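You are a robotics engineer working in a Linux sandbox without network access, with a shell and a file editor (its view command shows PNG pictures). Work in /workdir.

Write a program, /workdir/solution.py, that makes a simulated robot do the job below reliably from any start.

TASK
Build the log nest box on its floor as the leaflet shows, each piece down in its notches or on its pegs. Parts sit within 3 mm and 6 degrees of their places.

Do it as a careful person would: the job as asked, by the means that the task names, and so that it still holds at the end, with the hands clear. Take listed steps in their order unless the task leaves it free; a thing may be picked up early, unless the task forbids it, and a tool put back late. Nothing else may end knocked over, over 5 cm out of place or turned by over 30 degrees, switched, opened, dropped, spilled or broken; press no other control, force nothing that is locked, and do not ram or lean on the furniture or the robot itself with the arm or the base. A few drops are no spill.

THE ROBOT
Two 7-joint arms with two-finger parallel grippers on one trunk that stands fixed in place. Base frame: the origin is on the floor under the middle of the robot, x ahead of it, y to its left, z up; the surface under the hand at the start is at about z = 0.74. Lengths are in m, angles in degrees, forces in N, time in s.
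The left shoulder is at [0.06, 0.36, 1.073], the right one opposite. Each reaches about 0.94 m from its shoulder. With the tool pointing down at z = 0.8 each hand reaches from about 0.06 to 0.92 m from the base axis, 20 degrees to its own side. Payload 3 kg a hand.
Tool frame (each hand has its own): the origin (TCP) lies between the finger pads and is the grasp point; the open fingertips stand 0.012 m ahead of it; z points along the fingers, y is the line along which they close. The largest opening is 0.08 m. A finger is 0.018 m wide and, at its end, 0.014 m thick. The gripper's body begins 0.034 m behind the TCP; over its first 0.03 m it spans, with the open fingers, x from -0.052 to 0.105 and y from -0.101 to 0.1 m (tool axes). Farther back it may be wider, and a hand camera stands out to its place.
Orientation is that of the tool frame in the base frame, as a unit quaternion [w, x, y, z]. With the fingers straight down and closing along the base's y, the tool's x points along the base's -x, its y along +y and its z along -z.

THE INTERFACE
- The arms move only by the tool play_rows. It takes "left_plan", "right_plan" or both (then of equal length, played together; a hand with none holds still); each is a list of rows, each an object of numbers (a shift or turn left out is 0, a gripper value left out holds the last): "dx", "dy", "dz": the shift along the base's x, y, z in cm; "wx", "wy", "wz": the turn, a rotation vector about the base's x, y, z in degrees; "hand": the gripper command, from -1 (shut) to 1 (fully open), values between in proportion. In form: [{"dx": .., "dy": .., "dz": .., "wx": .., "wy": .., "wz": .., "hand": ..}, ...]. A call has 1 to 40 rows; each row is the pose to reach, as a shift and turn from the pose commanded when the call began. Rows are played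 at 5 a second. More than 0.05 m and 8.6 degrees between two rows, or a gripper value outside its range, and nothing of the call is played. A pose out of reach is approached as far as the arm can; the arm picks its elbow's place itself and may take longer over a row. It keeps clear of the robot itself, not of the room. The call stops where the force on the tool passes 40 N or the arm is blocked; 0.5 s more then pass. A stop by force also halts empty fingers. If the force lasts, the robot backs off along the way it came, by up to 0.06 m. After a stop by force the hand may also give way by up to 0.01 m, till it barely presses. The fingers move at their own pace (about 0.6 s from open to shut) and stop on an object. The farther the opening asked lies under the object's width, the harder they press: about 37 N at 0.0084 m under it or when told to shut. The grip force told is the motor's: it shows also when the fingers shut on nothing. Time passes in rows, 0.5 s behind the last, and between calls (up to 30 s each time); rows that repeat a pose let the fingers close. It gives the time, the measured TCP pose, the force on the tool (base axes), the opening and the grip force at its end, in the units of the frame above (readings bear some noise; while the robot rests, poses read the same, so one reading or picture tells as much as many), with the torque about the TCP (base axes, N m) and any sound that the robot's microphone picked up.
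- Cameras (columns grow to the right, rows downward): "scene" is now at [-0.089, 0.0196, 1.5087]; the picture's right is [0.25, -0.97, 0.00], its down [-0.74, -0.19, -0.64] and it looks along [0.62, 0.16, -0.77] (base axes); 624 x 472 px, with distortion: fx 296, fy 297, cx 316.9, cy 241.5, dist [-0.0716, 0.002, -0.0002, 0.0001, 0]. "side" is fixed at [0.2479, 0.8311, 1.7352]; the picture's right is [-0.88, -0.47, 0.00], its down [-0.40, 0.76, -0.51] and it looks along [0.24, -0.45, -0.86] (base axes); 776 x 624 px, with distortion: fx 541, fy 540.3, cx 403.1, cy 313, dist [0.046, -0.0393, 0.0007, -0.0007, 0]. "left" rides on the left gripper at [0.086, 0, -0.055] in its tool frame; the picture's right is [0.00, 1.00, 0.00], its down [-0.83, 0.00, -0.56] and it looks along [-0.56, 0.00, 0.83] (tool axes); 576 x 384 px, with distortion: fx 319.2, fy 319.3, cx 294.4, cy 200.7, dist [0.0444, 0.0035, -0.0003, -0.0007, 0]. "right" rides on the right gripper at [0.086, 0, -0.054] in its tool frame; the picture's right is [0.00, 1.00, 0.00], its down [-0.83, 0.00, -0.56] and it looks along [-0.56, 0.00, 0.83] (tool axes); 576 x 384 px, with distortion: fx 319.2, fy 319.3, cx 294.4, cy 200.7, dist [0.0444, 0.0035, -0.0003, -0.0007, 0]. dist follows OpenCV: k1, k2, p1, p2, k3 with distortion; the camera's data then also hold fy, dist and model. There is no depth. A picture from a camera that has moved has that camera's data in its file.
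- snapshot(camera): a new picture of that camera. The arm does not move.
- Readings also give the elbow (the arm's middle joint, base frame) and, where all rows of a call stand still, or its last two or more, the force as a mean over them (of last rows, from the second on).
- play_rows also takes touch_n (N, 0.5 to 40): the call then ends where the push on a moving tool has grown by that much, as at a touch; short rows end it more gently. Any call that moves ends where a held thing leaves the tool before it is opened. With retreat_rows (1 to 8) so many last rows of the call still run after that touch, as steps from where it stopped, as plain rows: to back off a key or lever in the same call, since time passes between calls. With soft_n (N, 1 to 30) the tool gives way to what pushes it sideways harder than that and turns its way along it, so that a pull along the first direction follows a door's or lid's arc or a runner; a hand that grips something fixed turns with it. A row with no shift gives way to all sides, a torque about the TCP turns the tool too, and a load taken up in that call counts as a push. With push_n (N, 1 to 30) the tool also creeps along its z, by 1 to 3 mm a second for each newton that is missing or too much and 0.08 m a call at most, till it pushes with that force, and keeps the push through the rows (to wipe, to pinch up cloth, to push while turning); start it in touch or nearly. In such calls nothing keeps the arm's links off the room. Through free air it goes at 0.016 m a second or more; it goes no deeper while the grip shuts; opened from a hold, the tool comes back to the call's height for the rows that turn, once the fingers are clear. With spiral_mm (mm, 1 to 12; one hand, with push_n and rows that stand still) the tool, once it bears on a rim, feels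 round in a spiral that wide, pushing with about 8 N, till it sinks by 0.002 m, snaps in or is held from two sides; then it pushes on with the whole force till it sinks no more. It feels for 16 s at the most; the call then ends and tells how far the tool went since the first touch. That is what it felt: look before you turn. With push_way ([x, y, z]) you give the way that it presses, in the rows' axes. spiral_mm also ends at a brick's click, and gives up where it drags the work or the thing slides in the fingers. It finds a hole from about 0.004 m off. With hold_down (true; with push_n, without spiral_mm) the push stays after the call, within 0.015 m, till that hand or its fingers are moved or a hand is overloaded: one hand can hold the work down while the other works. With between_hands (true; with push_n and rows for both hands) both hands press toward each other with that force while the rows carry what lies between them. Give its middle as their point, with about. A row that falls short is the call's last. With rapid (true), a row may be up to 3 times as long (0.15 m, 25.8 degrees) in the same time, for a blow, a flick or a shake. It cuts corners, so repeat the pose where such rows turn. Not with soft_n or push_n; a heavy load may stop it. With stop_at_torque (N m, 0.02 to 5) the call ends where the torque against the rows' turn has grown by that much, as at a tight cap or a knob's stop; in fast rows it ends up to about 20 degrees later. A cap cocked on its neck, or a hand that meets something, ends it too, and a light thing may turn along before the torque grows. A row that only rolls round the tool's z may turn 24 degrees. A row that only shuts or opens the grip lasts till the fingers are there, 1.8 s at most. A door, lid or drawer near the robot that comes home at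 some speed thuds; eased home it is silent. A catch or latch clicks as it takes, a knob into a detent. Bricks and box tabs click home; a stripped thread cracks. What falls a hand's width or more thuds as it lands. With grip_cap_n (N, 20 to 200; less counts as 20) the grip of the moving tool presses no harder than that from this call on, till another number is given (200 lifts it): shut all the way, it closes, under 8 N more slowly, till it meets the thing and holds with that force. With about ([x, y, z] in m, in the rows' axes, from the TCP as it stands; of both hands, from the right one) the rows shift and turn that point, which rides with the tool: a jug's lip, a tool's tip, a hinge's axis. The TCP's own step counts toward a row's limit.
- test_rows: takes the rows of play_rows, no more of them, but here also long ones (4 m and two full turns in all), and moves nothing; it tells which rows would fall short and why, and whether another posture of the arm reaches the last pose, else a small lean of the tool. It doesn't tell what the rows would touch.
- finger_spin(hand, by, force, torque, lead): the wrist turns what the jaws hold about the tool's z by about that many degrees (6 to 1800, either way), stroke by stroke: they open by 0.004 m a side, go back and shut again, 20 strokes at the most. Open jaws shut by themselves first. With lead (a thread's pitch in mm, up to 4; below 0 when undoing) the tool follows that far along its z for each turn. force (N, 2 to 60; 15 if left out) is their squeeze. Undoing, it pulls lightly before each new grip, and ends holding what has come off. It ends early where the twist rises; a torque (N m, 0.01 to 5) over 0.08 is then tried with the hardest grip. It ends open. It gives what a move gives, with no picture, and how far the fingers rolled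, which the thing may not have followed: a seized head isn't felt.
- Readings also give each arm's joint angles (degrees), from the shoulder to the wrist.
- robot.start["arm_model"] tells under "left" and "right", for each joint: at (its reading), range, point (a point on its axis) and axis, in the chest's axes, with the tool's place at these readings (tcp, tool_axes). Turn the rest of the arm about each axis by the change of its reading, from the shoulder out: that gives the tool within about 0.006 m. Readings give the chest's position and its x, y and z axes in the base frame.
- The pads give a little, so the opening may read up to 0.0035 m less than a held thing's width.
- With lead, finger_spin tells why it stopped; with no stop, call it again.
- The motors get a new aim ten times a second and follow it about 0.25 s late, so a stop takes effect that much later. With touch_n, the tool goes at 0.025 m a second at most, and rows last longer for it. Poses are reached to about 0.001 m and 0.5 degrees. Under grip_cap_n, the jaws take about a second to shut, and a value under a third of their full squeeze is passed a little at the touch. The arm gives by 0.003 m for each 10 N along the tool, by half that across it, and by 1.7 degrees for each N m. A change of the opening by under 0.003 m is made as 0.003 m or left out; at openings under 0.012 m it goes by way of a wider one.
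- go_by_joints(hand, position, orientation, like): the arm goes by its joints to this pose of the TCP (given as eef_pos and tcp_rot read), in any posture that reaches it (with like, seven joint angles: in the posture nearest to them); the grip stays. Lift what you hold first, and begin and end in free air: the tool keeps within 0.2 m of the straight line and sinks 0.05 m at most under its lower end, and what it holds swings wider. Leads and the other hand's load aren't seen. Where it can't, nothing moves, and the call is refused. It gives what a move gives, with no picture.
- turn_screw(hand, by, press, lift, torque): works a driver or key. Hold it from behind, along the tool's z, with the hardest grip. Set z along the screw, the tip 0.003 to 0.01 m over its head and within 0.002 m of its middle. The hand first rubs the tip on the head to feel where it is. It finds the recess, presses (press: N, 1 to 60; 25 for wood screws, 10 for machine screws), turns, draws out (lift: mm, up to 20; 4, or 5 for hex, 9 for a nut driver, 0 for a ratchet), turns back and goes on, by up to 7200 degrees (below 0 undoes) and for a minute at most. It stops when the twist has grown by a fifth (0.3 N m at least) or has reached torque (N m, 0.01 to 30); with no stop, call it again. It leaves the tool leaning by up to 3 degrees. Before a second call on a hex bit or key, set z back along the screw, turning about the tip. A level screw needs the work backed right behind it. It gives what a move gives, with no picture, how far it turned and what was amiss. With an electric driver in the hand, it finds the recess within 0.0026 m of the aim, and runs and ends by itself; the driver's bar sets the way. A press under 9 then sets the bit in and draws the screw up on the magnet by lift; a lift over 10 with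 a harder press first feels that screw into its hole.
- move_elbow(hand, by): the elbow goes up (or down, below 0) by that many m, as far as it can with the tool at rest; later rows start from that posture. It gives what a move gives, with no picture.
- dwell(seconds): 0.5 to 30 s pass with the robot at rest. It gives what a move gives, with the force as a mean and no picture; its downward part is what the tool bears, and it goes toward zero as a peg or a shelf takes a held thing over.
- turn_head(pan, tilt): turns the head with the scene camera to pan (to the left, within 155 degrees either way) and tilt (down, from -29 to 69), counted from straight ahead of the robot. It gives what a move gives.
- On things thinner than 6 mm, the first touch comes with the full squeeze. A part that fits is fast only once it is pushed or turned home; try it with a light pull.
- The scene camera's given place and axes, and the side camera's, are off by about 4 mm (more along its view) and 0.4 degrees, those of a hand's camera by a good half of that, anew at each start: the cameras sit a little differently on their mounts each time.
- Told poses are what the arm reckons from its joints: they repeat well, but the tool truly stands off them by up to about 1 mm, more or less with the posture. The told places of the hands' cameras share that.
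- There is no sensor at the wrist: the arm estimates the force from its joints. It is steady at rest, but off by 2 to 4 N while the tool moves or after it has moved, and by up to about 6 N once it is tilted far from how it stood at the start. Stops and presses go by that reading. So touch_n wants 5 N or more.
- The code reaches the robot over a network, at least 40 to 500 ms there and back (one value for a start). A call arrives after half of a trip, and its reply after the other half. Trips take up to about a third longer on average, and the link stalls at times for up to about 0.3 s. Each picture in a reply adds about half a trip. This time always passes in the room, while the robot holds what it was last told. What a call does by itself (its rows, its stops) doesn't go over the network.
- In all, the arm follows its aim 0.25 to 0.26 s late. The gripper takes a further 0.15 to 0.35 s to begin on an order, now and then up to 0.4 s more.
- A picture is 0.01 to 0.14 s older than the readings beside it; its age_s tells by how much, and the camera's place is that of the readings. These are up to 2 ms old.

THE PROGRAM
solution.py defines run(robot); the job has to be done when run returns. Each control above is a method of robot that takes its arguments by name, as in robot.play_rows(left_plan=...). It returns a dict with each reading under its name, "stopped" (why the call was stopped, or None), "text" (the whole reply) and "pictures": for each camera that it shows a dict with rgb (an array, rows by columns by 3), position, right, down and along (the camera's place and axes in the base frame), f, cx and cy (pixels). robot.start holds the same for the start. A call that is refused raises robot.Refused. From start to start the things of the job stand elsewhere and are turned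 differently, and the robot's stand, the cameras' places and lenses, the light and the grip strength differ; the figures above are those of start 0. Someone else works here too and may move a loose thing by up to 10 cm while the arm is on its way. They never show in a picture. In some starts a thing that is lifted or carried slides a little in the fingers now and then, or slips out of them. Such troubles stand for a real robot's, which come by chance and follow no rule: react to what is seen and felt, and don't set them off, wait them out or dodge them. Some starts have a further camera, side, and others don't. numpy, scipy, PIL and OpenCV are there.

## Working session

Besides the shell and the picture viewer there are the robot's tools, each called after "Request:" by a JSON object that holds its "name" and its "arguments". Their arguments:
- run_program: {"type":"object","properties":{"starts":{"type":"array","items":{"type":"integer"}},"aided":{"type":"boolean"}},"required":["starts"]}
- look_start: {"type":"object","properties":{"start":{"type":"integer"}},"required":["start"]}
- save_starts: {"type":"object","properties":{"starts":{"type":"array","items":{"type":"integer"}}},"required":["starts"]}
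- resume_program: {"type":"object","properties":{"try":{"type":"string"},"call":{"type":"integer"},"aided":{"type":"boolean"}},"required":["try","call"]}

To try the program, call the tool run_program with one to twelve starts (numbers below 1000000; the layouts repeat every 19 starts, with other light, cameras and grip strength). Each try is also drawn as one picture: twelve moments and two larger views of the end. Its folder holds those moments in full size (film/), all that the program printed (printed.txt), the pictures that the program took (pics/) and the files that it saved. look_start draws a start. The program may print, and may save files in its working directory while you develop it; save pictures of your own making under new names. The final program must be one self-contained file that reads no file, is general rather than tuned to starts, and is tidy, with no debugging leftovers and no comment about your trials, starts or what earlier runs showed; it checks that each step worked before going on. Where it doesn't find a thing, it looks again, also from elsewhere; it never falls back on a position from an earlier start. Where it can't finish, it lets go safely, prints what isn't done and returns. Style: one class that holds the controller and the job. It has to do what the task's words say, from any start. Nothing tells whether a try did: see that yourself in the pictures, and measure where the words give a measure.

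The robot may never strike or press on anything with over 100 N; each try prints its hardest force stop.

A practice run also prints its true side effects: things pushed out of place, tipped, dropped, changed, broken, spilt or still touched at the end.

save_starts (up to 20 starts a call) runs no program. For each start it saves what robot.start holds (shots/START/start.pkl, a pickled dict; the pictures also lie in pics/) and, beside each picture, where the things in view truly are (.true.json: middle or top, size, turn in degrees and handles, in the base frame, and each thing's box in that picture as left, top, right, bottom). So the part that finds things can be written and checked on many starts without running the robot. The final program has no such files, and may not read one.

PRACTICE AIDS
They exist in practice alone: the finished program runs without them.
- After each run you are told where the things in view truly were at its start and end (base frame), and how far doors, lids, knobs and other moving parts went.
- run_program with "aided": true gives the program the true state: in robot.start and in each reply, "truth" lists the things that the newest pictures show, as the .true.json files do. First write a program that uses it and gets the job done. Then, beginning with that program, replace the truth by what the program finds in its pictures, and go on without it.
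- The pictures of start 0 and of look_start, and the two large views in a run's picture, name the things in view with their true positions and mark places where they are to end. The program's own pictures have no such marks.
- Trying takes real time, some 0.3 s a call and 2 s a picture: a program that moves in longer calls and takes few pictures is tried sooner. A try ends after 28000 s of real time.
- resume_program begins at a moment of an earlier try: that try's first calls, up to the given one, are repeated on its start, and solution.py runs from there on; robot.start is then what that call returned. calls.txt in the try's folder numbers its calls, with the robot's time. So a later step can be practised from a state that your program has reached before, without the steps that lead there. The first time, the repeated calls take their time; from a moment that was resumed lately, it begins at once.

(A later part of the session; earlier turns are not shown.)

```bash
cd /workdir && cat src/e_job.py | tail -n +281
```

```text
        fallen = [part for part in self.loose
                  if askew(part) or (lie_of(part) is not UPRIGHT and part.kind != "chimney")]
        for part in sorted(fallen, key=lambda part: -cloud_of([part])[:, 2].mean()):
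            if plan := self.plan_righting(part) or self.plan_access([part]):
                return plan

        piece = self.pieces_to_come()[0]
        standing, grown = without(self.loose, *fallen), self.house + [piece] + self.fixtures
        hemmed = [part for part in standing if distance(part, self.house[0]) < 0.3
                  and self.effort(part, grown) > self.effort(part, self.fixtures) + 3]
        parts = ([part for part in hemmed if part.kind == piece.kind][:1]
                 or [part for part in standing if part.kind == piece.kind])
        for part in without(hemmed, *parts):
            if plan := self.plan_aside(part):
                return plan
        if plan := self.plan_building(parts, piece) or self.plan_access(parts):
            return plan
        raise RuntimeError(f"found no {piece.kind} that a hand can get at")

    # ------------------------------------------------------------ handling

    def confirm(self, hand, part):
        """Looks whether a loose part and its neighbours lie as they should, and corrects the part's pose."""
        views, others = [self.look(hand)], without(self.scene(), part)
        fit(views, [([part], leeway(part))], self.scene(), (12, 8, 5, 3, 2, 2))
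        rolled = likeness(views, changed(part, pose=part.pose @ frame(roll=90)), others) if part.kind in LOGS else 0
        if likeness(views, part, others) < max(0.6 - 0.04 * min(self.setbacks, 4), rolled - 0.04):
            raise RuntimeError(f"the {part.kind} does not lie as expected")
        for other in without(self.loose, part):
            share, amount = agreement([shrunk(views[0])], other, self.scene())
            if amount > 30 and share < 0.35:
                raise RuntimeError(f"a {other.kind} is no longer where it was")

    def reach(self, hand, tool, opening):
        """Goes along the fingers to the pose, ready to stop at a touch."""
        self.reaching = Record(hand=hand, opening=opening)
        self.play(hand, [backed(tool, way) for way in range(85, -1, -5)], touch_n=8)
        if apart(self.tool(hand), tool)[0] > 3.5 * MM:
            raise RuntimeError(f"the {hand} hand met something")

    def approach(self, plan):
        """Brings the fingers to the plan's part, after a close look at it."""
        plan.part.pose = plan.start
        self.travel(plan.hand, backed(plan.start @ plan.grip, 90), plan.opening)
        self.confirm(plan.hand, plan.part)
        self.reach(plan.hand, plan.part.pose @ plan.grip, plan.opening)

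    def squeeze(self, hand, width):
        shut = self.set_fingers(hand, 0) or self.set_fingers(hand, 0)
        if not shut or abs(self.width(hand) - width) > 1 + width / 10:
            raise RuntimeError(f"the {hand} fingers did not close on their part")

    def pick(self, plan):
        """Takes the plan's part up. One that lies askew may be wedged, so it is drawn straight up."""
        self.approach(plan)
        self.squeeze(plan.hand, plan.width)
        self.loose, self.held = without(self.loose, plan.part), plan
        self.withdraw(plan.hand, UP if askew(plan.part) else None)

    def sight(self):
        """Measures how the held part sits in the fingers, and gives the picture."""
        plan = self.held
        view, tool = self.look(plan.hand), self.tool(plan.hand)
        plan.part.pose = tool @ inv(plan.grip)
        fit_held(shrunk(view), plan.part, tool)
        plan.seat = inv(plan.part.pose) @ tool
        return view

    def sight_house(self):
        """Measures, in one picture, both the held part and where the house stands."""
        views = [self.sight()]
        self.house = self.house_at(self.house[0].pose, len(self.house) - 1)
        scene = self.scene() + [self.held.part]
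        fit(views, [(self.house, HOUSE)], scene, (8, 5, 3, 2, 2))
        if joint_agreement(views, self.house, scene) < 0.35:
            raise RuntimeError("the house is no longer as it was")

    def lower(self, goal, start):
        """Brings the held part down onto the goal by touch, from that height, and tells how many mm it stays short."""
        plan = self.held
        heights = [*range(start, 20, -5), 20, 19, 17, *range(15, 0, -2), -0.3]
        self.reaching = Record(hand=plan.hand, opening=plan.release)
        self.play(plan.hand, [raised(goal, height, plan.up) @ plan.seat for height in heights], touch_n=8)
        return (self.tool(plan.hand) - goal @ plan.seat)[:3, 3] @ plan.up / MM

    def release(self):
        """Lets go and draws the hand back."""
        plan, self.held = self.held, None
        self.set_fingers(plan.hand, plan.release)
        self.withdraw(plan.hand)

    def set_down(self, plan):
        self.travel(plan.hand, raised(plan.goal, 70) @ plan.seat)
        self.sight()
        self.move(plan.hand, raised(plan.goal, 45) @ plan.seat)
        self.lower(plan.goal, 40)
        self.release()
        plan.part.pose = plan.goal
        self.loose.append(plan.part)
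        self.confirm(plan.hand, plan.part)

    def fetch(self, plan):
        self.pick(plan)
        self.set_down(plan)

    def put_away(self):
        """Sets the held part down on the open table."""
        held = self.held
        held.part.pose = self.tool(held.hand) @ inv(held.grip)
        grip = Record(hand=held.hand, pose=held.grip, width=held.width, cost=0)
        take = Record(grip=grip, pose=held.part.pose, opening=0, cost=0)
        plan = self.first_workable(self.plans_aside(held.part, [take], self.set_down))
        if not plan:
            raise RuntimeError(f"there is no place to put the {held.part.kind}")
        self.held = plan
        self.set_down(plan)

    def shove(self, plan):
        """Presses lightly on the part's top and drags it."""
        self.approach(plan)
        tool, way = raised(plan.part.pose @ plan.grip, -2), (plan.goal - plan.start)[:3, 3]
        self.play(plan.hand, [frame(*way * share) @ tool for share in (0, 0, *np.linspace(0, 1, 13))])
        self.withdraw(plan.hand)
        plan.part.pose = plan.goal
        self.confirm(plan.hand, plan.part)

    def hand_over(self, plan):
        """One hand lifts a part that lies on its side; the other takes it over by its flanks and stands it up."""
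        other, grip = other_than(plan.hand), second_grip(plan.part)
        self.pick(plan)
        self.travel(plan.hand, plan.goal @ plan.grip)
        self.sight()
        self.travel(other, backed(plan.part.pose @ grip, 90), 46)
        self.reach(other, plan.part.pose @ grip, 46)
        self.squeeze(other, 22)
        self.release()
        self.held = changed(plan, hand=other, grip=grip, seat=grip, width=22, release=38)
        self.put_away()

    def build_in(self, plan):
        hand, part = plan.hand, plan.part
        place = inv(self.house[0].pose) @ plan.goal
        # a roof goes onto its pegs a little uphill from where it comes to rest
        target = self.aim @ raised(place, 2.1 * place[2, 1], place[:3, 1])
        self.pick(plan)
        self.travel(hand, raised(self.house[0].pose @ target, 70, plan.up) @ plan.seat)
        self.sight_house()
        for height, shift in ATTEMPTS:
            self.move(hand, raised(self.house[0].pose @ target, height, plan.up) @ plan.seat)
            self.sight_house()
            short = self.lower(self.house[0].pose @ target @ frame(shift * MM), height - 2)
            if short < (7 if part.kind == "chimney" else 3):
                break
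        else:
            raise RuntimeError(f"the {part.kind} does not go down")
        self.release()
        views = [self.look(hand)]
        part.pose = self.house[0].pose @ place
        fit(views, [(self.house, HOUSE), ([part], IN_PLACE)], self.scene() + [part], (10, 7, 5, 3, 2, 2))
        off, angle = apart(part.pose, self.house[0].pose @ place)
        if off > 6 * MM or angle > 6 or likeness(views, part, self.scene()) < 0.5:
            raise RuntimeError(f"the {part.kind} does not sit in its place")
        self.house = self.house_at(self.house[0].pose, len(self.house))
        if len(self.house[1:]) in range(6, 17, 2):
            self.plumb()

    def plumb(self):
        """The notches' play adds up: measures how far the top has strayed, and aims the next pieces against it."""
        floor, count, strays = self.house[0].pose, len(self.house[1:]), []
        for view in self.close_views(self.nearer_hand(floor[:3, 3]), floor[:3, 3], back=0.08):
            house = self.house_at(floor, count)
            scene = house + self.loose + self.fixtures
            fit([view], [(house, HOUSE)], scene, (8, 5, 3, 2))
            fit([view], [(house[:3], PLAY), (house[-4:], PLAY)], scene, (3, 2, 2))
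            strays.append(untwist(inv(house[0].pose) @ house[-1].pose @ inv(STEPS[count - 1][1])))
        if strays:
            self.strays.append(np.mean(strays, axis=0))
            self.aim = twist(np.clip(-0.7 * self.strays[-1] - 0.45 * sum(self.strays), -1.2 * PLAY, 1.2 * PLAY))

    def clear_hands(self):
        """Draws back a hand that is down among the parts, and puts what is still held on the table."""
        if self.reaching and self.held and self.held.hand == self.reaching.hand:
            self.withdraw(self.held.hand, self.held.up)
        elif self.reaching:
            self.set_fingers(self.reaching.hand, self.reaching.opening)
            self.withdraw(self.reaching.hand)
        if self.held:
            self.put_away()

    def let_go(self):
        """As a last resort, lowers what is still held straight down till it touches, and leaves it there."""
        if held := self.held:
            held.up, held.part.pose = UP, self.tool(held.hand) @ inv(held.seat)
            height = int((cloud_of([held.part])[:, 2].min() - TABLE) / MM)
            self.lower(raised(held.part.pose, -height), height)
            self.release()

    # ------------------------------------------------------------ the job

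    def carry_out(self, plan):
        """Where a plan fails, its places are noted, so that the next one goes another way."""
        try:
            plan.act(plan)
        except self.troubles:
            self.mishaps += [(plan.start @ plan.grip)[:3, 3], self.tool(plan.hand)[:3, 3]]
            raise

    def build_next(self):
        """Gets one more piece to sit, and tells whether that succeeded. After a setback it takes stock anew."""
        count, sure = len(self.house), bool(self.house)
        self.mishaps, self.setbacks = [], 0
        for _ in range(MOST_MOVES):
            try:
                if sure:
                    self.carry_out(self.plan_next())
                else:
                    self.clear_hands()
                    self.survey()
                if len(self.house) > count:
                    return True
                sure = True
            except self.troubles as trouble:
                print(f"Piece {max(count, 1)}: {trouble}.")
                self.setbacks, sure = self.setbacks + 1, False
                if self.setbacks > MOST_SETBACKS:
                    break
        return False

    def build(self):
        while len(self.house) <= len(STEPS) and self.build_next():
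            pass

    def finish(self):
        """Frees and parks both hands, and tells what is not done."""
        for act in (self.clear_hands, self.let_go, *(partial(self.park, hand) for hand in HANDS)):
            try:
                act()
            except self.troubles as trouble:
                print(f"While clearing the hands: {trouble}.")
        left = [kind for kind, _ in STEPS[len(self.house[1:]):]]
        print(f"Not built in: {', '.join(left)}." if left else "The nest box is built.")


def run(robot):
    builder = NestBoxBuilder(robot)
    builder.build()
    builder.finish()
```

```bash
cd /workdir && cat src/a_shapes.py src/c_arm.py
```

```text
"""Builds the log nest box of the leaflet with two arms and their hand cameras.

Poses are 4 x 4 matrices in the base frame, in metres; shapes are drawn in millimetres.
"""
from collections import Counter
from functools import cache, partial
from itertools import chain, islice, product
from types import SimpleNamespace as Record

import cv2
import numpy as np
from numpy.linalg import inv, norm
from scipy.ndimage import gaussian_filter1d
from scipy.spatial import ConvexHull
from scipy.spatial.transform import Rotation

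MM = 1e-3
TABLE = 0.74
UP = (0, 0, 1)
HANDS = ("left", "right")


def changed(record, **fields):
    return Record(**{**vars(record), **fields})


def cheapest(records, count=None):
    return sorted(records, key=lambda record: record.cost)[:count]


def other_than(hand):
    return HANDS[hand == "left"]


# ---------------------------------------------------------------- poses

def frame(x=0.0, y=0.0, z=0.0, yaw=0.0, pitch=0.0, roll=0.0):
    pose = np.eye(4)
    pose[:3, :3] = Rotation.from_euler("ZYX", [yaw, pitch, roll], degrees=True).as_matrix()
    pose[:3, 3] = x, y, z
    return pose


def twist(motion):
    """The pose made of a shift and a rotation vector."""
    pose = frame(*motion[:3])
    pose[:3, :3] = Rotation.from_rotvec(motion[3:]).as_matrix()
    return pose


def untwist(pose):
    return np.r_[pose[:3, 3], Rotation.from_matrix(pose[:3, :3]).as_rotvec()]


def raised(pose, distance, way=UP):
    return frame(*np.multiply(way, distance * MM)) @ pose


def apply(pose, points):
    return points @ pose[:3, :3].T + pose[:3, 3]


def apart(a, b):
    """Distance and angle (degrees) between two poses."""
    motion = untwist(inv(a) @ b)
    return norm(motion[:3]), np.degrees(norm(motion[3:]))


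def spread(x, y, z, roll, pitch, yaw):
    """How far a pose may be off along and about its own axes, from mm and degrees."""
    return np.r_[np.multiply([x, y, z], MM), np.radians([roll, pitch, yaw])]


# ---------------------------------------------------------------- shapes

def box(x0, x1, y0, y1, z0, z1):
    return np.array([[[x0, y0, z], [x1, y0, z], [x1, y1, z], [x0, y1, z]] for z in (z0, z1)], float)


def lathe(*profile):
    angle = np.linspace(0, 2 * np.pi, 20, endpoint=False)
    return np.array([np.c_[r * np.cos(angle), r * np.sin(angle), 0 * angle + z] for r, z in profile])


def prism(section, half_depth):
    """An outline in x and z, drawn out along y."""
    return np.array([[(x, y, z) for x, z in section] for y in (-half_depth, half_depth)], float)


def peg(height):
    return lathe((3.75, 0), (3.75, height - 1.3), (2.5, height))


def log_body(length, notch, half=False):
    """Rings of a notched log along x, and the convex solids that fill it."""
    z = np.array([0, 3, 5.5, 7.5, 9, 10, 10.6, 10.9, 11])
    y = (11 ** 3 - z ** 3) ** (1 / 3)
    y, z = np.r_[y, -y[-2::-1]], np.r_[z, z[-2::-1]]
    if not half:
        y, z = np.r_[y, -y[1:-1]], np.r_[z, -z[1:-1]]
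    cut = np.clip(z, -5.5, 5.5)
    flare, flat = abs(z - cut) * 2 / 5.5, 0 * z
    end = [(notch - 11.35 - flare, y, z), (notch - 11.35 + flat, y, cut), (notch + 11.35 + flat, y, cut),
           (notch + 11.35 + flare, y, z), (length / 2 - 1.5 + flat, y, z), (length / 2 + flat, 0.86 * y, 0.86 * z)]
    end = np.transpose(end, (0, 2, 1))
    rings = np.concatenate([end[::-1] * [-1, 1, 1], end])
    coarse = rings[:, ::2]
    return rings, [coarse[[0, 2]], coarse[[3, 8]], coarse[[5, 6]], coarse[[9, 11]]]


def edge_samples(rings, step):
    """Points on the edges of a lofted body: place, direction and the normals of the two faces."""
    after = np.roll(rings, -1, axis=1)
    caps = [np.broadcast_to(np.cross(a, b).sum(0), rings[:1].shape)
            for a, b in ((after[0], rings[0]), (rings[-1], after[-1]))]
    faces = np.concatenate([caps[0], np.cross(after[:-1] - rings[1:], after[1:] - rings[:-1]), caps[1]])
    faces *= np.sign(caps[1][0, 0] @ (rings[-1] - rings[0]).mean(0))
    faces /= norm(faces, axis=2, keepdims=True) + 1e-9
    pairs = ((rings, rings[:-1]), (after, rings[1:]), (faces[:-1], faces[1:-1]),
             (faces[1:], np.roll(faces[1:-1], 1, axis=1)))
    start, end, one, other = (np.vstack([a.reshape(-1, 3), b.reshape(-1, 3)]) for a, b in pairs)
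    length = norm(end - start, axis=1)
    real = (length > 1e-3) & (norm(one, axis=1) * norm(other, axis=1) > 0.5) & ((one * other).sum(1) < 0.99999)
    count = np.ceil(length / step).astype(int) * real
    i = np.repeat(np.arange(len(count)), count)
    share = (np.arange(len(i)) - (count.cumsum() - count)[i] + 0.5) / count[i]
    along = (end - start)[i]
    return (start[i] + along * share[:, None]) * MM, along / count[i, None] * MM, one[i], other[i]


def make_shape(bodies, solids, step=2.5):
    """Edge samples for fitting, convex solids for hiding, and a cloud of surface points for clearances."""
    points, pieces, one, other = map(np.vstack, zip(*(edge_samples(rings, step) for rings in bodies)))
    low, high = points.min(0), points.max(0)
    hulls = [ConvexHull(s.reshape(-1, 3) * MM) for s in (box(*np.c_[low, high].ravel() / MM), *solids)]
    planes = [np.unique(hull.equations.round(7), axis=0) for hull in hulls]
    blend = np.array([(i, j, 30 - i - j) for i in range(31) for j in range(31 - i)]) / 30
    skin = np.vstack([points] + [(blend @ hull.points[hull.simplices]).reshape(-1, 3) for hull in hulls[1:]])
    _, sparse = np.unique(np.round(skin / (2.2 * step * MM)) @ [1e6, 1e3, 1], return_index=True)
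    return Record(points=points, pieces=pieces, normals=(one, other), sharp=(one * other).sum(1) < 0.8,
                  low=low, high=high, bounds=planes[0], solids=planes[1:], cloud=skin[sparse])


def make_shapes():
    long, long_solids = log_body(188, 66)
    short, short_solids = log_body(152, 48)
    spike = peg(14) + [0, 0, 11]

    board = box(-105, 105, -85, 85, 0, 20)
    sill, sill_solids = log_body(152, 48, half=True)
    sills = [[s[..., [1, 0, 2]] + [x, 0, 20] for x in (-66, 66)] for s in (sill, *sill_solids)]

    notch = [(34.4, 0), (36.65, 5.5), (59.35, 5.5), (61.6, 0)]
    side = notch + [(76, 0), (76, 12.7), (13.3, 61.6), (12.2, 61.6), (11.4, 56)]
    gable = prism(side + [(-x, z) for x, z in side[::-1]], 11)
    slope, pin = gable[:, [1, 2, 5, 6, 8]], apply(frame(52.7, 0, 30.8, pitch=38), peg(12.3))
    pins = [pin, pin * [-1, 1, 1]]

    panel = [box(-98, 98, -50, 50, 0, 6), box(-45, 45, -7, 7, 6, 19.5)]
    holes = [lathe((4.9, 0), (4.9, 6)) + [x, 0, 0] for x in (-66, 66)]
    chimney = lathe((10, 0), (10, 34), (12.5, 34.1), (12.5, 36), (0.3, 43.5))
    stand = prism([(0, 0), (125, 270), (250, 0)], 210)
    return {
        "floor": make_shape([board, *sills[0]], [board, *sum(sills[1:], [])]),
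        "long log": make_shape([long], long_solids),
        "short log": make_shape([short], short_solids),
        "ridge": make_shape([long, spike], [*long_solids, spike]),
        "gable": make_shape([gable, *pins], [gable[:, [0, 8, 9, 17]], slope, slope * [-1, 1, 1], *pins]),
        "roof": make_shape(panel + holes, panel),
        "chimney": make_shape([chimney], [chimney[:2], chimney[2:]], step=1.5),
        "leaflet": make_shape([stand], [stand], step=5),
    }


SHAPES = make_shapes()
LOGS = ("long log", "short log", "ridge")
UPRIGHT = frame()


def make_part(kind, pose):
    return Record(kind=kind, shape=SHAPES[kind], pose=pose)


@cache
def lies(kind):
    """The ways in which a part can lie on the table."""
    if kind == "chimney":
        return [UPRIGHT, frame(pitch=86), frame(pitch=-86)]
    return [UPRIGHT, frame(roll=90), frame(roll=-90)] if kind in (*LOGS, "gable") else [UPRIGHT]


def lie_of(part):
    return max(lies(part.kind), key=lambda lie: lie[2, :3] @ part.pose[2, :3])


def level(part):
    """The part's frame without its lie, so that z points up."""
    return part.pose @ inv(lie_of(part))


def heading(pose):
    return np.degrees(np.arctan2(pose[1, 0], pose[0, 0]))


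def resting(kind, x, y, yaw, lie=UPRIGHT):
    """The pose of a part that lies on the table."""
    return frame(x, y, TABLE - (SHAPES[kind].points @ lie[2, :3]).min(), yaw) @ lie


def settled(part):
    """The pose that the part would have if it lay flat on the table where it is."""
    return resting(part.kind, *part.pose[:2, 3], heading(level(part)), lie_of(part))


def askew(part):
    """Whether the part leans or lies on something else."""
    return norm(apply(part.pose - settled(part), part.shape.cloud), axis=1).mean() > 2.5 * MM


def cloud_of(parts):
    return np.vstack([np.zeros((0, 3))] + [apply(part.pose, part.shape.cloud) for part in parts])


def without(parts, *left_out):
    return [part for part in parts if all(part is not other for other in left_out)]


def distance(part, other):
    return norm((part.pose - other.pose)[:2, 3])


def core_of(shape):
    """Points a little way under a shape's surface."""
    return 0.8 * shape.cloud + 0.2 * shape.cloud.mean(0)


def clashes(part, others):
    """Whether a good share of the part lies within the others."""
    core = apply(part.pose, core_of(part.shape)[::3])
    inside = np.zeros(len(core), bool)
    for other in others:
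        for solid in other.shape.solids if distance(part, other) < 0.4 else ():
            inside |= (apply(inv(other.pose), core) @ solid[:, :3].T + solid[:, 3] < 0).all(1)
    return inside.mean() > 0.15


def leaflet_steps():
    """The pieces in the leaflet's order, each with its place in the floor's frame."""
    steps = []
    for course in range(7):
        z = (31.1 + 11.1 * course) * MM
        for side in (-1, 1):
            steps.append(("short log", frame(side * 66 * MM, 0, z, 90)) if course % 2 else
                         ("long log", frame(0, side * 48 * MM, z)))
    steps += [("gable", frame(side * 66 * MM, 0, 97.8 * MM, 90)) for side in (-1, 1)]
    steps += [("ridge", frame(z=159.4 * MM))]
    steps += [("roof", frame(0, side * 53.7 * MM, 127.9 * MM, roll=-side * 38)) for side in (-1, 1)]
    return steps + [("chimney", frame(z=170.4 * MM))]


STEPS = leaflet_steps()


# ---------------------------------------------------------------- the hand and its ways to hold a part

DOWN = np.diag([-1.0, 1.0, -1.0, 1.0])
WRIST_BACK, WRIST_ASIDE, ARM_LENGTH = 0.207, 0.088, 0.714
# kind: width, height of the grasp point, and its shifts towards the hand's camera to build and to fetch with (mm)
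GRASPS = {
    "long log": (22, 4.5, (18, 30, 4, 40, -15), (-35, 85, -85)),
    "short log": (22, 4.5, (3, 14, 24, -12, -24), (67, -67)),
    "ridge": (22, 4.5, (18, 30, 40, -18), (-35, 85, -85)),
    "gable": (22, 51, (0,), ()),
    "roof": (14, 19.5, (0, 15, -15, 28), ()),
    "chimney": (20, 19, (0,), ()),
}
# kind: width, place along the part's upright (mm) and turn (degrees) of the grips for one that lies on its side
SIDE_GRASPS = {"gable": [(56, 28, 0)], "chimney": [(20, 16, 0), (43, 21.5, 90)]}


@cache
def turns(kind):
    """The turns about its own upright that leave a part looking the same."""
    return [frame(yaw=yaw) for yaw in range(0, 360, 30 if kind == "chimney" else 180)]


def hand_boxes(shut, opening):
    """The hand as columns along the tool's z (mm): from x, to x, from |y|, to |y|, and how far ahead each reaches."""
    inner, outer = shut / 2, opening / 2
    fingers = [(-9, 9, inner, outer + 14, 12), (-10, 10, inner, outer + 20, -7), (-11, 11, inner, outer + 27, -14)]
    body = [(-35, 35, -1, 104, -31), (-55, -30, -1, 21, -42), (30, 116, -1, 21, -41), (-98, 98, -1, 98, -102)]
    return np.array(fingers + body)


def gap_to(cloud, tool, boxes):
    """The least distance (mm, 40 at most) between the hand's columns and the cloud."""
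    local = apply(inv(tool), cloud) / MM
    local = local[(abs(local[:, :2]) < 160).all(1) & (local[:, 2] < boxes[:, 4].max() + 40)]
    x, y, z = local[:, :1], abs(local[:, 1:2]), local[:, 2:]
    x0, x1, y0, y1, ahead = boxes.T
    return np.maximum.reduce([x0 - x, x - x1, np.where(y0 < 0, -99, y0 - y), y - y1, z - ahead]).min(initial=40)


def gap_to_table(tool, boxes):
    corners = np.array([(x, y, b[4]) for b in boxes for x in b[:2] for y in (b[3], -b[3])]) * MM
    return (apply(tool, corners)[:, 2].min() - TABLE) / MM


def grips_from_above(width, height, shifts, ends=(), rolls=()):
    """Grips with the hand upright, pitched or rolled. A rough one serves to fetch a part, not to build with."""
    for (rank, shift), pitch, roll in product(enumerate(shifts + ends), (0, 12, -12, 22, -22, 32, 42), (0, *rolls)):
        lean = frame(-shift * MM, 0, 0 if roll else height * MM, roll=roll) @ frame(pitch=pitch)
        tilt = np.radians(abs(pitch))
        back = 9 * np.tan(tilt) - 12 * (1 / np.cos(tilt) - 1)
        if roll:
            back += height + roll ** 2 / 100 + abs(roll) / 7
        rough = bool(roll or shift in ends)
        cost = 0.4 * rank + abs(pitch) / 8 + abs(roll) / 2 + 8 * rough
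        yield Record(pose=lean @ frame(z=back * MM) @ DOWN, width=width, cost=cost, rough=rough)


@cache
def grips(kind, rough=False):
    """Ways to hold a part, upright or fallen, the plainest first. Each has the tool's pose in the part's frame."""
    found = list(grips_from_above(*GRASPS[kind], (7, -7, 12, -12, 16, -16, 20, -20) if kind in LOGS else ()))
    for lie in lies(kind)[1:]:
        if kind in LOGS:
            found += [changed(grip, pose=inv(lie) @ grip.pose, rough=True) for grip in found if grip.pose[2, 2] < -0.5]
        for width, height, yaw in SIDE_GRASPS.get(kind, ()):
            found += [changed(grip, pose=frame(z=height * MM) @ inv(lie) @ frame(yaw=yaw) @ grip.pose, rough=True)
                      for grip in grips_from_above(width, 4.5, (0,))]
    for pitch in (45, -45, 60, -60) if kind == "chimney" else ():
        pose = frame(z=14 * MM, pitch=pitch) @ frame(z=7.5 * MM) @ DOWN
        found.append(Record(pose=pose, width=20, cost=5, rough=False))
    clear = [grip for grip in cheapest(found) if rough or not grip.rough
             if gap_to(SHAPES[kind].cloud, grip.pose, hand_boxes(grip.width + 12, grip.width + 12)) > 0.8]
    return [changed(grip, hand=hand) for grip in clear for hand in HANDS]


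def grips_of(holds):
    return list({id(hold.grip): hold.grip for hold in holds}.values())


def fingertips(part):
    """Tool poses, in the part's level frame, that set the shut fingertips on its top, each with its lean."""
    points = apply(lie_of(part), part.shape.points)
    end = points[:, 0].max() / MM - 12
    top = points[abs(points[:, 0]) > 5 * MM, 2].max()
    for x, yaw, pitch in product((20, -20, end, -end) if part.kind in LOGS else (0,), range(0, 360, 90), (0, 28, -28)):
        spot = frame(x * MM, points[:, 1].mean(), top, yaw, pitch)
        yield spot @ frame(-9 * np.sign(pitch) * MM, 0, 12 * MM) @ DOWN, abs(pitch)


def slides(part):
    """The ways, in its level frame, in which fingertips on its top can drag a part without tipping it over."""
    flat = part.kind == "roof" or (part.kind == "gable" and lie_of(part) is not UPRIGHT)
    return [axis * length * MM for axis in np.eye(3)[: 1 + flat] for length in (-60, -30, 30, 60)]


def second_grip(part):
    """How the second hand takes a log or a gable over from the hand that found it on its side."""
    return frame(55 * MM, 0, part.shape.low[2] + 17.5 * MM, pitch=45) @ DOWN


def meeting(part, grip):
    """Where a part is handed over: before the chest, with each hand leaning in from its own side."""
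    first, second = grip.pose[:3, 2], second_grip(part)[:3, 2]
    left, up = (second - first) * (1 if grip.hand == "left" else -1), -first - second
    pose = np.eye(4)
    pose[:3, :3] = [axis / norm(axis) for axis in (np.cross(left, up), left, up)]
    return frame(0.46, 0, TABLE + 0.32, pitch=-25) @ pose


def backed(tool, distance):
    return tool @ frame(z=-distance * MM)
```

```bash
cd /workdir && cat src/b_vision.py
```

```text
# ---------------------------------------------------------------- fitting shapes to pictures

MOUNT = spread(3, 3, 3, 0.3, 0.3, 0.3)
IN_HAND = spread(3, 0.4, 2, 0.7, 3, 0.4)
SWING = spread(2, 0.8, 1.5, 0.5, 2.2, 0.5)


def make_view(picture, hand, tool, width):
    """A hand camera's picture with its lens, its told place and the pixels that the fingers leave free."""
    told = np.eye(4)
    told[:3] = np.transpose([picture[key] for key in ("right", "down", "along", "position")])
    told = twist(untwist(told))
    view = Record(hand=hand, told=told, pose=told, rgb=np.asarray(picture["rgb"]),
                  focal=np.array([picture["f"], picture.get("fy", picture["f"])]),
                  centre=np.array([picture["cx"], picture["cy"]]), dist=picture.get("dist", np.zeros(5)))
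    view.light = (view.rgb / np.float32(255)) ** 1.5
    view.free = np.ones(view.rgb.shape[:2], np.uint8)
    gap = width / MM / 2
    for side, (thick, top, tip) in product((-1, 1), ((17, -8, 13), (32, -36, -8))):
        finger = box(-11, 11, side * (gap - 1), side * (gap + thick), top, tip).reshape(-1, 3) * MM
        corners = project(view, apply(tool, finger)).astype(np.int32)
        cv2.fillConvexPoly(view.free, cv2.convexHull(corners), 0)
    return view


def shrunk(view):
    """The view at half its size, for things so near that their edges are soft."""
    light = cv2.resize(cv2.GaussianBlur(view.light, (0, 0), 0.5), None, fx=0.5, fy=0.5, interpolation=cv2.INTER_AREA)
    return changed(view, light=light, free=view.free[::2, ::2], focal=view.focal / 2, centre=view.centre / 2 - 0.25)


def project(view, points):
    """Pixels of points; what lies behind the camera or far aside lands outside the picture."""
    local = apply(inv(view.pose), points)
    x, y = (np.clip(local[..., i] / np.maximum(local[..., 2], 1e-6), -1.5, 1.5) for i in (0, 1))
    k1, k2, p1, p2, k3 = view.dist
    r = x * x + y * y
    gain = 1 + r * (k1 + r * (k2 + r * k3))
    bent = [x * gain + 2 * p1 * x * y + p2 * (r + 2 * x * x), y * gain + 2 * p2 * x * y + p1 * (r + 2 * y * y)]
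    return np.stack(bent, -1) * view.focal + view.centre


def sample(image, pixels, outside=None):
    mode = cv2.BORDER_REPLICATE if outside is None else cv2.BORDER_CONSTANT
    return cv2.remap(image, pixels.astype(np.float32), None, cv2.INTER_LINEAR, borderMode=mode, borderValue=outside)


def pierces(planes, eye, points):
    """Whether the lines from the eye to the points pass through a convex solid."""
    near, far = (p @ planes[:, :3].T + planes[:, 3] + 0.2 * MM for p in (points, eye))
    with np.errstate(divide="ignore", invalid="ignore"):
        cross = near / (near - far)
    enter = np.where(near > 0, np.where(far <= 0, cross, np.inf), 0).max(1)
    leave = np.where(far > 0, np.where(near <= 0, cross, -np.inf), 1).min(1)
    return enter < leave


def in_sight(view, points, scene):
    """Indices of the points that lie in the picture, hidden by neither a finger nor a part of the scene."""
    pixels = project(view, points)
    i = np.flatnonzero(((pixels > 4) & (pixels < np.subtract(view.free.shape[::-1], 5))).all(1))
    i = i[view.free[pixels[i, 1].astype(int), pixels[i, 0].astype(int)] > 0]
    for part in scene:
        into = inv(part.pose)
        eye, local = apply(into, view.pose[:3, 3]), apply(into, points[i])
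        near = np.flatnonzero(pierces(part.shape.bounds, eye, local))
        if len(near):
            i = np.delete(i, near[np.any([pierces(s, eye, local[near]) for s in part.shape.solids], 0)])
    return i


def outline(view, part, scene):
    """Indices of the part's edge samples that should show as edges in the picture."""
    shape = part.shape
    sight = apply(inv(part.pose), view.pose[:3, 3]) - shape.points
    one, other = ((normals * sight).sum(1) > 0 for normals in shape.normals)
    i = np.flatnonzero((one != other) | (one & shape.sharp))
    return i[in_sight(view, apply(part.pose, shape.points[i]), [part] + [p for p in scene if p is not part])]


def find_edges(view, points, pieces, radius):
    """Looks across each projected edge piece for the picture's edge."""
    pixels = project(view, points)
    along = project(view, points + pieces / 2) - project(view, points - pieces / 2)
    length = norm(along, axis=1) + 1e-9
    along /= length[:, None]
    across = along[:, ::-1] * [1, -1]
    steps = np.arange(-radius - 2, radius + 2.1, 0.5)
    lines = pixels[:, None] + across[:, None] * steps[:, None]
    profile = sum(sample(view.light, lines + k * along[:, None]) for k in (-1, 0, 1)) / 3
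    slope = 2 * norm(gaussian_filter1d(profile, 1.4, axis=1, order=1), axis=2)
    peaks = (slope >= np.roll(slope, 1, 1)) & (slope > np.roll(slope, -1, 1)) & (abs(steps) <= radius)
    best = np.clip((peaks * slope * np.exp(-(steps / radius) ** 2)).argmax(1), 1, len(steps) - 2)
    row = np.arange(len(points))
    before, peak, after = (slope[row, best + k] for k in (-1, 0, 1))
    offset = steps[best] + 0.25 * np.clip((before - after) / np.minimum(before - 2 * peak + after, -1e-9), -1, 1)
    contrast = peak / (profile[row, best].mean(1) + 0.08) * peaks.any(1)
    gradient = np.stack([((project(view, points + d) - pixels) * across).sum(1) for d in np.eye(3) * 1e-5], 1) / 1e-5
    return Record(offset=offset, strength=np.clip((contrast - 0.03) / 0.12, 0, 1),
                  share=np.minimum(length / 4, 1), gradient=gradient)


def leverage(pose, points, gradient):
    """How the edge offsets change when the points move with a twist of that pose."""
    local = gradient @ pose[:3, :3]
    return np.c_[local, np.cross(apply(inv(pose), points), local)]


def fit(views, bodies, scene, radii, mounts=None):
    """Moves bodies till their edges lie on those in the pictures, searching within ever smaller radii (pixels).

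    A body is a list of parts that move as one, with the spread of its first part's pose.
    Given the cameras' mounts, it corrects these too.
    """
    spreads = [s for _, s in bodies]
    moved = np.zeros((len(bodies), 6))
    if mounts:
        spreads += [MOUNT] * len(HANDS) + [MOUNT / 10] * len(views)
        moved = np.vstack([moved, [untwist(mounts[hand]) for hand in HANDS], np.zeros((len(views), 6))])
    trust = 1 / np.concatenate(spreads) ** 2
    for turn, radius in enumerate(radii):
        if turn % 3 == 0:
            shown = [[[(part, outline(view, part, scene)) for part in parts] for parts, _ in bodies] for view in views]
        blocks = []
        for (v, view), (b, (parts, _)) in product(enumerate(views), enumerate(bodies)):
            points = np.vstack([apply(p.pose, p.shape.points[i]) for p, i in shown[v][b]])
            if len(points) < 8:
                continue
            pieces = np.vstack([p.shape.pieces[i] @ p.pose[:3, :3].T for p, i in shown[v][b]])
            edges = find_edges(view, points, pieces, radius)
            slots, effect = [b], leverage(parts[0].pose, points, edges.gradient)
            if mounts:
                slots += [len(bodies) + HANDS.index(view.hand), len(bodies) + len(HANDS) + v]
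                effect = np.hstack([effect, np.tile(-leverage(view.pose, points, edges.gradient), 2)])
            blocks.append((np.add.outer(np.multiply(slots, 6), range(6)).ravel(), effect, edges))
        step = np.zeros(moved.size)
        for power in (0, 1, 1, 2, 2, 2):
            matrix, pull = np.diag(trust), -trust * moved.ravel()
            for columns, effect, edges in blocks:
                miss = (edges.offset - effect @ step[columns]) / max(0.5, radius / 4)
                weighted = effect.T * edges.strength * edges.share / (1 + miss ** 2) ** power / max(1, radius / 3) ** 2
                matrix[np.ix_(columns, columns)] += weighted @ effect
                pull[columns] += weighted @ edges.offset
            step = np.linalg.solve(matrix, pull)
        moved += step.reshape(-1, 6)
        for (parts, _), motion in zip(bodies, step.reshape(-1, 6)):
            shift = parts[0].pose @ twist(motion) @ inv(parts[0].pose)
            for part in parts:
                part.pose = shift @ part.pose
        if mounts:
            mounts.update(zip(HANDS, map(twist, moved[len(bodies):])))
            for view, drift in zip(views, moved[-len(views):]):
                view.pose = view.told @ mounts[view.hand] @ twist(drift)


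def agreement(views, part, scene, among=None):
    """The share of the part's visible edges (or of some among them) that the pictures bear out, and their amount."""
    found = total = 0.0
    for view in views:
        i = outline(view, part, scene)
        i = i if among is None else i[among[i]]
        if len(i):
            pieces = part.shape.pieces[i] @ part.pose[:3, :3].T
            edges = find_edges(view, apply(part.pose, part.shape.points[i]), pieces, 2)
            found += (edges.share * edges.strength * (abs(edges.offset) < 1.3)).sum()
            total += edges.share.sum()
    return found / max(total, 1.0), total


def joint_agreement(views, parts, scene):
    """The same share for several parts together; it tends to a half where little of them shows."""
    shares, amounts = np.transpose([agreement(views, part, scene) for part in parts])
    return (shares @ amounts + 8) / (amounts.sum() + 17)


def likeness(views, part, scene):
    """How well the pictures bear out a part: its lengthwise edges and the others count alike."""
    lengthwise = abs(part.shape.pieces[:, 0]) > 0.99 * norm(part.shape.pieces, axis=1)
    shares = [agreement(views, part, scene, among) for among in (lengthwise, ~lengthwise)]
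    return np.mean([share for share, amount in shares if amount > 4] or [0])


def peg_likeness(views, pose, scene):
    """How well the pictures bear out the ridge's peg on a long log at that pose."""
    ridge = make_part("ridge", pose)
    return agreement(best_views(views, ridge), ridge, scene, ridge.shape.points[:, 2] > 12.5 * MM)[0]


def fit_held(view, part, tool):
    """Fits a held part, which may have sunk or swung in the fingers, from many poses, and keeps the likeliest fit."""
    seat, coarse, fits = inv(tool) @ part.pose, shrunk(view), []
    down = tool[:3, :3] @ (tool[2, :3] * [-1, 0, -1]) / norm(tool[2, [0, 2]])
    for k, offset in enumerate(np.random.default_rng(0).normal(size=(32, 6)) * SWING):
        part.pose = raised(tool, 2 * (k % 8), down) @ twist(offset * (k >= 8)) @ seat
        if k >= 8:
            fit([coarse], [([part], IN_HAND)], [], (6, 4, 3))
        fit([view], [([part], IN_HAND)], [], (5, 3, 2, 2))
        moved = part.pose @ inv(seat)
        sunk = max((moved - tool)[:3, 3] @ down / MM, 0)
        strangeness = norm(untwist(inv(raised(tool, sunk, down)) @ moved) / SWING) ** 2 + 1.2 * np.sqrt(sunk)
        fits.append((agreement([view], part, [])[0] - 0.015 * strangeness, part.pose))
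    part.pose = max(fits, key=lambda pair: pair[0])[1]


def best_views(views, part, count=5):
    """The views that show most of a part."""
    def shown(view):
        points = cloud_of([part])[::10]
        return len(in_sight(view, points, [])) / norm(view.pose[:3, 3] - points.mean(0))
    return sorted(views, key=shown)[-count:]


def likeliest_fit(views, guesses, leeway, scene):
    """Fits each guess, and gives the one that the pictures bear out best, with its likeness."""
    best = Record(likeness=0)
    for part in guesses:
        near = best_views(views, part)
        fit(near, [([part], leeway(part))], scene, (8, 6, 4, 3, 2))
        part.likeness = likeness(near, part, scene)
        if part.likeness > best.likeness and not clashes(part, scene):
            best = part
    return best


# ---------------------------------------------------------------- finding parts on the table

CELL = 2 * MM
GRID = np.stack(np.meshgrid(np.arange(0.12, 1.1, CELL), np.arange(-0.7, 1.08, CELL), indexing="ij"), -1)


def grid_at(height):
    return np.dstack([GRID, np.full(GRID.shape[:2], TABLE + height * MM)])


def ramp(values, zero, one):
    return np.clip((values - zero) / (one - zero), 0, 1)


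def colours(view):
    """How much each pixel looks like wood, roof, chimney, paper and bare table, judged against the table's colour."""
    tone = np.log(cv2.GaussianBlur(view.rgb.astype(np.float32), (0, 0), 0.7) + 8)
    middle = project(view, grid_at(0)[70:400:4, 130:750:4])
    spots = sample(tone, middle)[sample(view.free, middle, 0) > 0]
    tone -= np.median(spots[spots[:, 1] < np.percentile(spots[:, 1], 60)], axis=0)
    bright, red, blue = tone[..., 1], tone[..., 0] - tone[..., 1], tone[..., 2] - tone[..., 1]
    return {
        "wood": ramp(bright - 2 * blue, 0.4, 0.8) * ramp(red, -0.45, -0.3) * ramp(blue, 0.14, 0.06),
        "green": ramp(red, -0.3, -0.5) * ramp(blue, -0.3, -0.15),
        "black": ramp(blue - red, 0.15, 0.35) * ramp(bright, 0.6, 0.3) * ramp(red, -0.6, -0.45),
        "paper": cv2.morphologyEx(ramp(bright, 0.5, 0.8) * ramp(blue, -0.02, 0.08), cv2.MORPH_CLOSE, np.ones((7, 7))),
        "bare": ramp(np.hypot(red, blue), 0.22, 0.14) * ramp(bright, 0.8, 0.6),
    }


def plan_of(views, colour, height):
    """A map of that colour on the level at that height (mm), from all views, the steep ones counting most."""
    points = grid_at(height)
    total, weights = np.zeros(GRID.shape[:2], np.float32), np.full(GRID.shape[:2], 1e-6, np.float32)
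    for view in views:
        pixels, sight = project(view, points), view.pose[:3, 3] - points
        weight = sample(view.free, pixels, 0) * (sight[..., 2] / norm(sight, axis=2)) ** 8
        total += weight * sample(view.colours[colour], pixels)
        weights += weight
    return total / weights


def stencil(half_length, half_width, yaw):
    """A filter that answers to a filled rectangle (mm) with an empty surround."""
    reach = int((np.hypot(half_length, half_width) + 10) * MM / CELL)
    x, y = np.mgrid[-reach:reach + 1, -reach:reach + 1] * CELL / MM
    c, s = np.cos(np.radians(yaw)), np.sin(np.radians(yaw))
    u, v = abs(c * x + s * y) - half_length, abs(c * y - s * x) - half_width
    zones = (np.maximum(u, v) < -1, (abs(v - 6) < 3) & (u < 0), (abs(u - 6) < 3) & (v < 0))
    return sum(weight * zone / zone.sum() for weight, zone in zip((1, -0.5, -0.5), zones)).astype(np.float32)


# kind: colour, and sections as (height, half length, half width, weight)
SECTIONS = {
    "floor": ("wood", [(15, 105, 85, 1)]),
    "long log": ("wood", [(13, 94, 11, 1)]),
    "short log": ("wood", [(13, 76, 11, 1)]),
    "gable": ("wood", [(13, 76, 11, 0.5), (44, 38, 11, 0.7)]),
    "roof": ("green", [(6, 98, 50, 1)]),
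    "chimney": ("black", [(13, 8, 8, 0.5), (36, 10, 10, 0.5)]),
}


def candidates(views, kinds, least):
    """Likely upright parts of these kinds, the likeliest first."""
    plans = {key: plan_of(views, *key) for key in {(SECTIONS[k][0], s[0]) for k in kinds for s in SECTIONS[k][1]}}
    found = []
    for kind in kinds:
        colour, sections = SECTIONS[kind]
        best, yaws = np.zeros(GRID.shape[:2], np.float32), np.zeros(GRID.shape[:2])
        for yaw in range(0, 180, 180 if kind == "chimney" else 4):
            score = sum(weight * cv2.filter2D(plans[colour, height], -1, stencil(length, width, yaw))
                        for height, length, width, weight in sections)
            yaws[score > best] = yaw
            best = np.maximum(best, score)
        for i, j in np.argwhere((best > least) & (best == cv2.dilate(best, np.ones((15, 15))))):
            found.append((best[i, j], make_part(kind, resting(kind, *GRID[i, j], yaws[i, j]))))
    return [part for _, part in sorted(found, key=lambda pair: -pair[0])]


def hull_of(mask, share):
    """The convex hull of a map's larger patches."""
    rims = cv2.findContours(mask.astype(np.uint8), cv2.RETR_EXTERNAL, cv2.CHAIN_APPROX_SIMPLE)[0]
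    if not rims:
        raise RuntimeError("the table or the leaflet was not seen")
    least = share * max(map(cv2.contourArea, rims))
    points = np.vstack([rim for rim in rims if cv2.contourArea(rim) >= least])
    return cv2.fillConvexPoly(np.zeros(mask.shape, np.float32), cv2.convexHull(points), 1)


def find_ground(views):
    """A map of the table's top."""
    return hull_of(cv2.morphologyEx(plan_of(views, "bare", 0), cv2.MORPH_OPEN, np.ones((25, 25))) > 0.6, 0.15)


def find_leaflet(views, ground):
    """The leaflet on its stand, from the two near corners of its bright patch."""
    paper = GRID[hull_of(plan_of(views, "paper", 2) * ground > 0.5, 0.2) > 0]
    right, left = (paper[(paper @ [1, side * 0.6]).argmin()] for side in (1, -1))
    x, y = left - right
    return make_part("leaflet", resting("leaflet", *(left + right) / 2, np.degrees(np.arctan2(-x, y))))


def cells(points):
    """The maps' indices at these points."""
    index = np.clip(np.round((points[..., :2] - GRID[0, 0]) / CELL), 0, np.subtract(GRID.shape[:2], 1)).astype(int)
    return index[..., 0], index[..., 1]


def height_map(parts):
    """How high the parts stand over each cell of the table."""
    heights, cloud = np.zeros(GRID.shape[:2]), cloud_of(parts)
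    np.maximum.at(heights, cells(cloud), cloud[:, 2] - TABLE)
    return cv2.morphologyEx(heights, cv2.MORPH_CLOSE, np.ones((5, 5)))


# ---------------------------------------------------------------- finding a part that fell, however it lies

def edge_field(view, scene):
    """Each pixel's edge as a vector at twice its angle; edges that the scene accounts for count less."""
    light = cv2.GaussianBlur(view.light, (0, 0), 0.7)
    down, right = np.gradient(light, axis=(0, 1))
    field = np.dstack([(right ** 2 - down ** 2).sum(2), (2 * right * down).sum(2)])
    size = norm(field, axis=2) + 1e-12
    weight = view.free.astype(np.float32)
    for part in scene:
        for pixel in project(view, apply(part.pose, part.shape.points[outline(view, part, scene)])):
            cv2.circle(weight, pixel.round().astype(int), 2, 0.2, -1)
    weight *= ramp(np.sqrt(size) / (light.mean(2) + 0.08), 0.03, 0.15) / size
    return cv2.GaussianBlur(field * weight[..., None], (0, 0), 1.5)


def apply_each(poses, points):
    return points @ poses[:, :3, :3].transpose(0, 2, 1) + poses[:, None, :3, 3]


def dropped(shape, turn, spots, heights):
    """The poses in which a part, turned so, tips to rest over each of the spots."""
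    points = apply(turn, shape.cloud)
    middle = points.mean(0)
    points = points[points[:, 2].argsort()] - middle
    feet = points[np.unique(np.round(points[:, :2] / (12 * MM)) @ [1e3, 1], return_index=True)[1]]
    lift = heights[cells(spots[:, None] + feet[:, :2])] - feet[:, 2]
    slope = np.zeros((len(spots), 2))
    for step in 0.25 * 0.75 ** np.arange(13):
        lever = feet[(lift - slope @ feet[:, :2].T).argmax(1), :2]
        slope += step * lever / np.maximum(norm(lever, axis=1, keepdims=True), 0.04)
    tilts = Rotation.from_rotvec(np.arctan(slope) @ [[0, -1, 0], [1, 0, 0]]).as_matrix()
    poses = np.tile(turn, (len(spots), 1, 1))
    poses[:, :3, :3] = tilts @ turn[:3, :3]
    poses[:, :3, 3] = np.c_[spots, TABLE + (lift - slope @ feet[:, :2].T).max(1)] - tilts @ middle
    return poses


def promise(views, kind, colour, poses):
    """A quick score for many like poses of a part, from its colour and its edges."""
    shape = SHAPES[kind]
    core = core_of(shape)[:: len(shape.cloud) // 8]
    score = np.mean([sample(view.colours[colour], project(view, apply_each(poses, core)), 1) for view in views], (0, 2))
    likely = np.flatnonzero(score > 0.6)
    score *= 0.2
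    for view in views if len(likely) else ():
        model = make_part(kind, poses[likely[len(likely) // 2]])
        i = outline(view, model, [])
        i = i[:: len(i) // 30 + 1]
        if len(i):
            start, end = (project(view, apply(model.pose, shape.points[i] + k * shape.pieces[i])) for k in (0, 1))
            angle = 2 * np.arctan2(*(end - start).T[::-1])
            edges = sample(view.edges, project(view, apply_each(poses[likely], shape.points[i])), 0)
            score[likely] -= (edges * np.c_[np.cos(angle), np.sin(angle)]).sum(2).mean(1) / len(views)
    return score


def fallen_guesses(views, kind, scene, ground):
    """Likely poses of a part that lies on the table or on anything in the scene, the likeliest first."""
    colour, guesses = SECTIONS[kind][0], []
    heights = height_map(scene)
    for view in views:
        view.edges = edge_field(view, scene)
    coloured = np.max([plan_of(views, colour, height) for height in range(10, 200, 24)], axis=0) * ground > 0.6
    places = GRID[::2, ::2][coloured[::2, ::2]]
    tiles = np.round(places / 0.16) @ [1e3, 1]
    for spots in (places[tiles == tile] for tile in np.unique(tiles)):
        near = best_views(views, make_part("floor", resting("floor", *spots.mean(0), 0)))
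        slants = (0, 35, -35) if kind in LOGS and heights[cells(spots)].max() > 50 * MM else (0,)
        for lie, slant, yaw in product(lies(kind)[: 2 if kind in LOGS else 3], slants, range(0, 180, 5)):
            poses = dropped(SHAPES[kind], frame(yaw=yaw, pitch=slant) @ lie, spots, heights)
            score = promise(near, kind, colour, poses)
            guesses += [(score[i], poses[i]) for i in score.argsort()[-2:]]
    return [make_part(kind, pose) for _, pose in sorted(guesses, key=lambda guess: -guess[0])[:80]]
```

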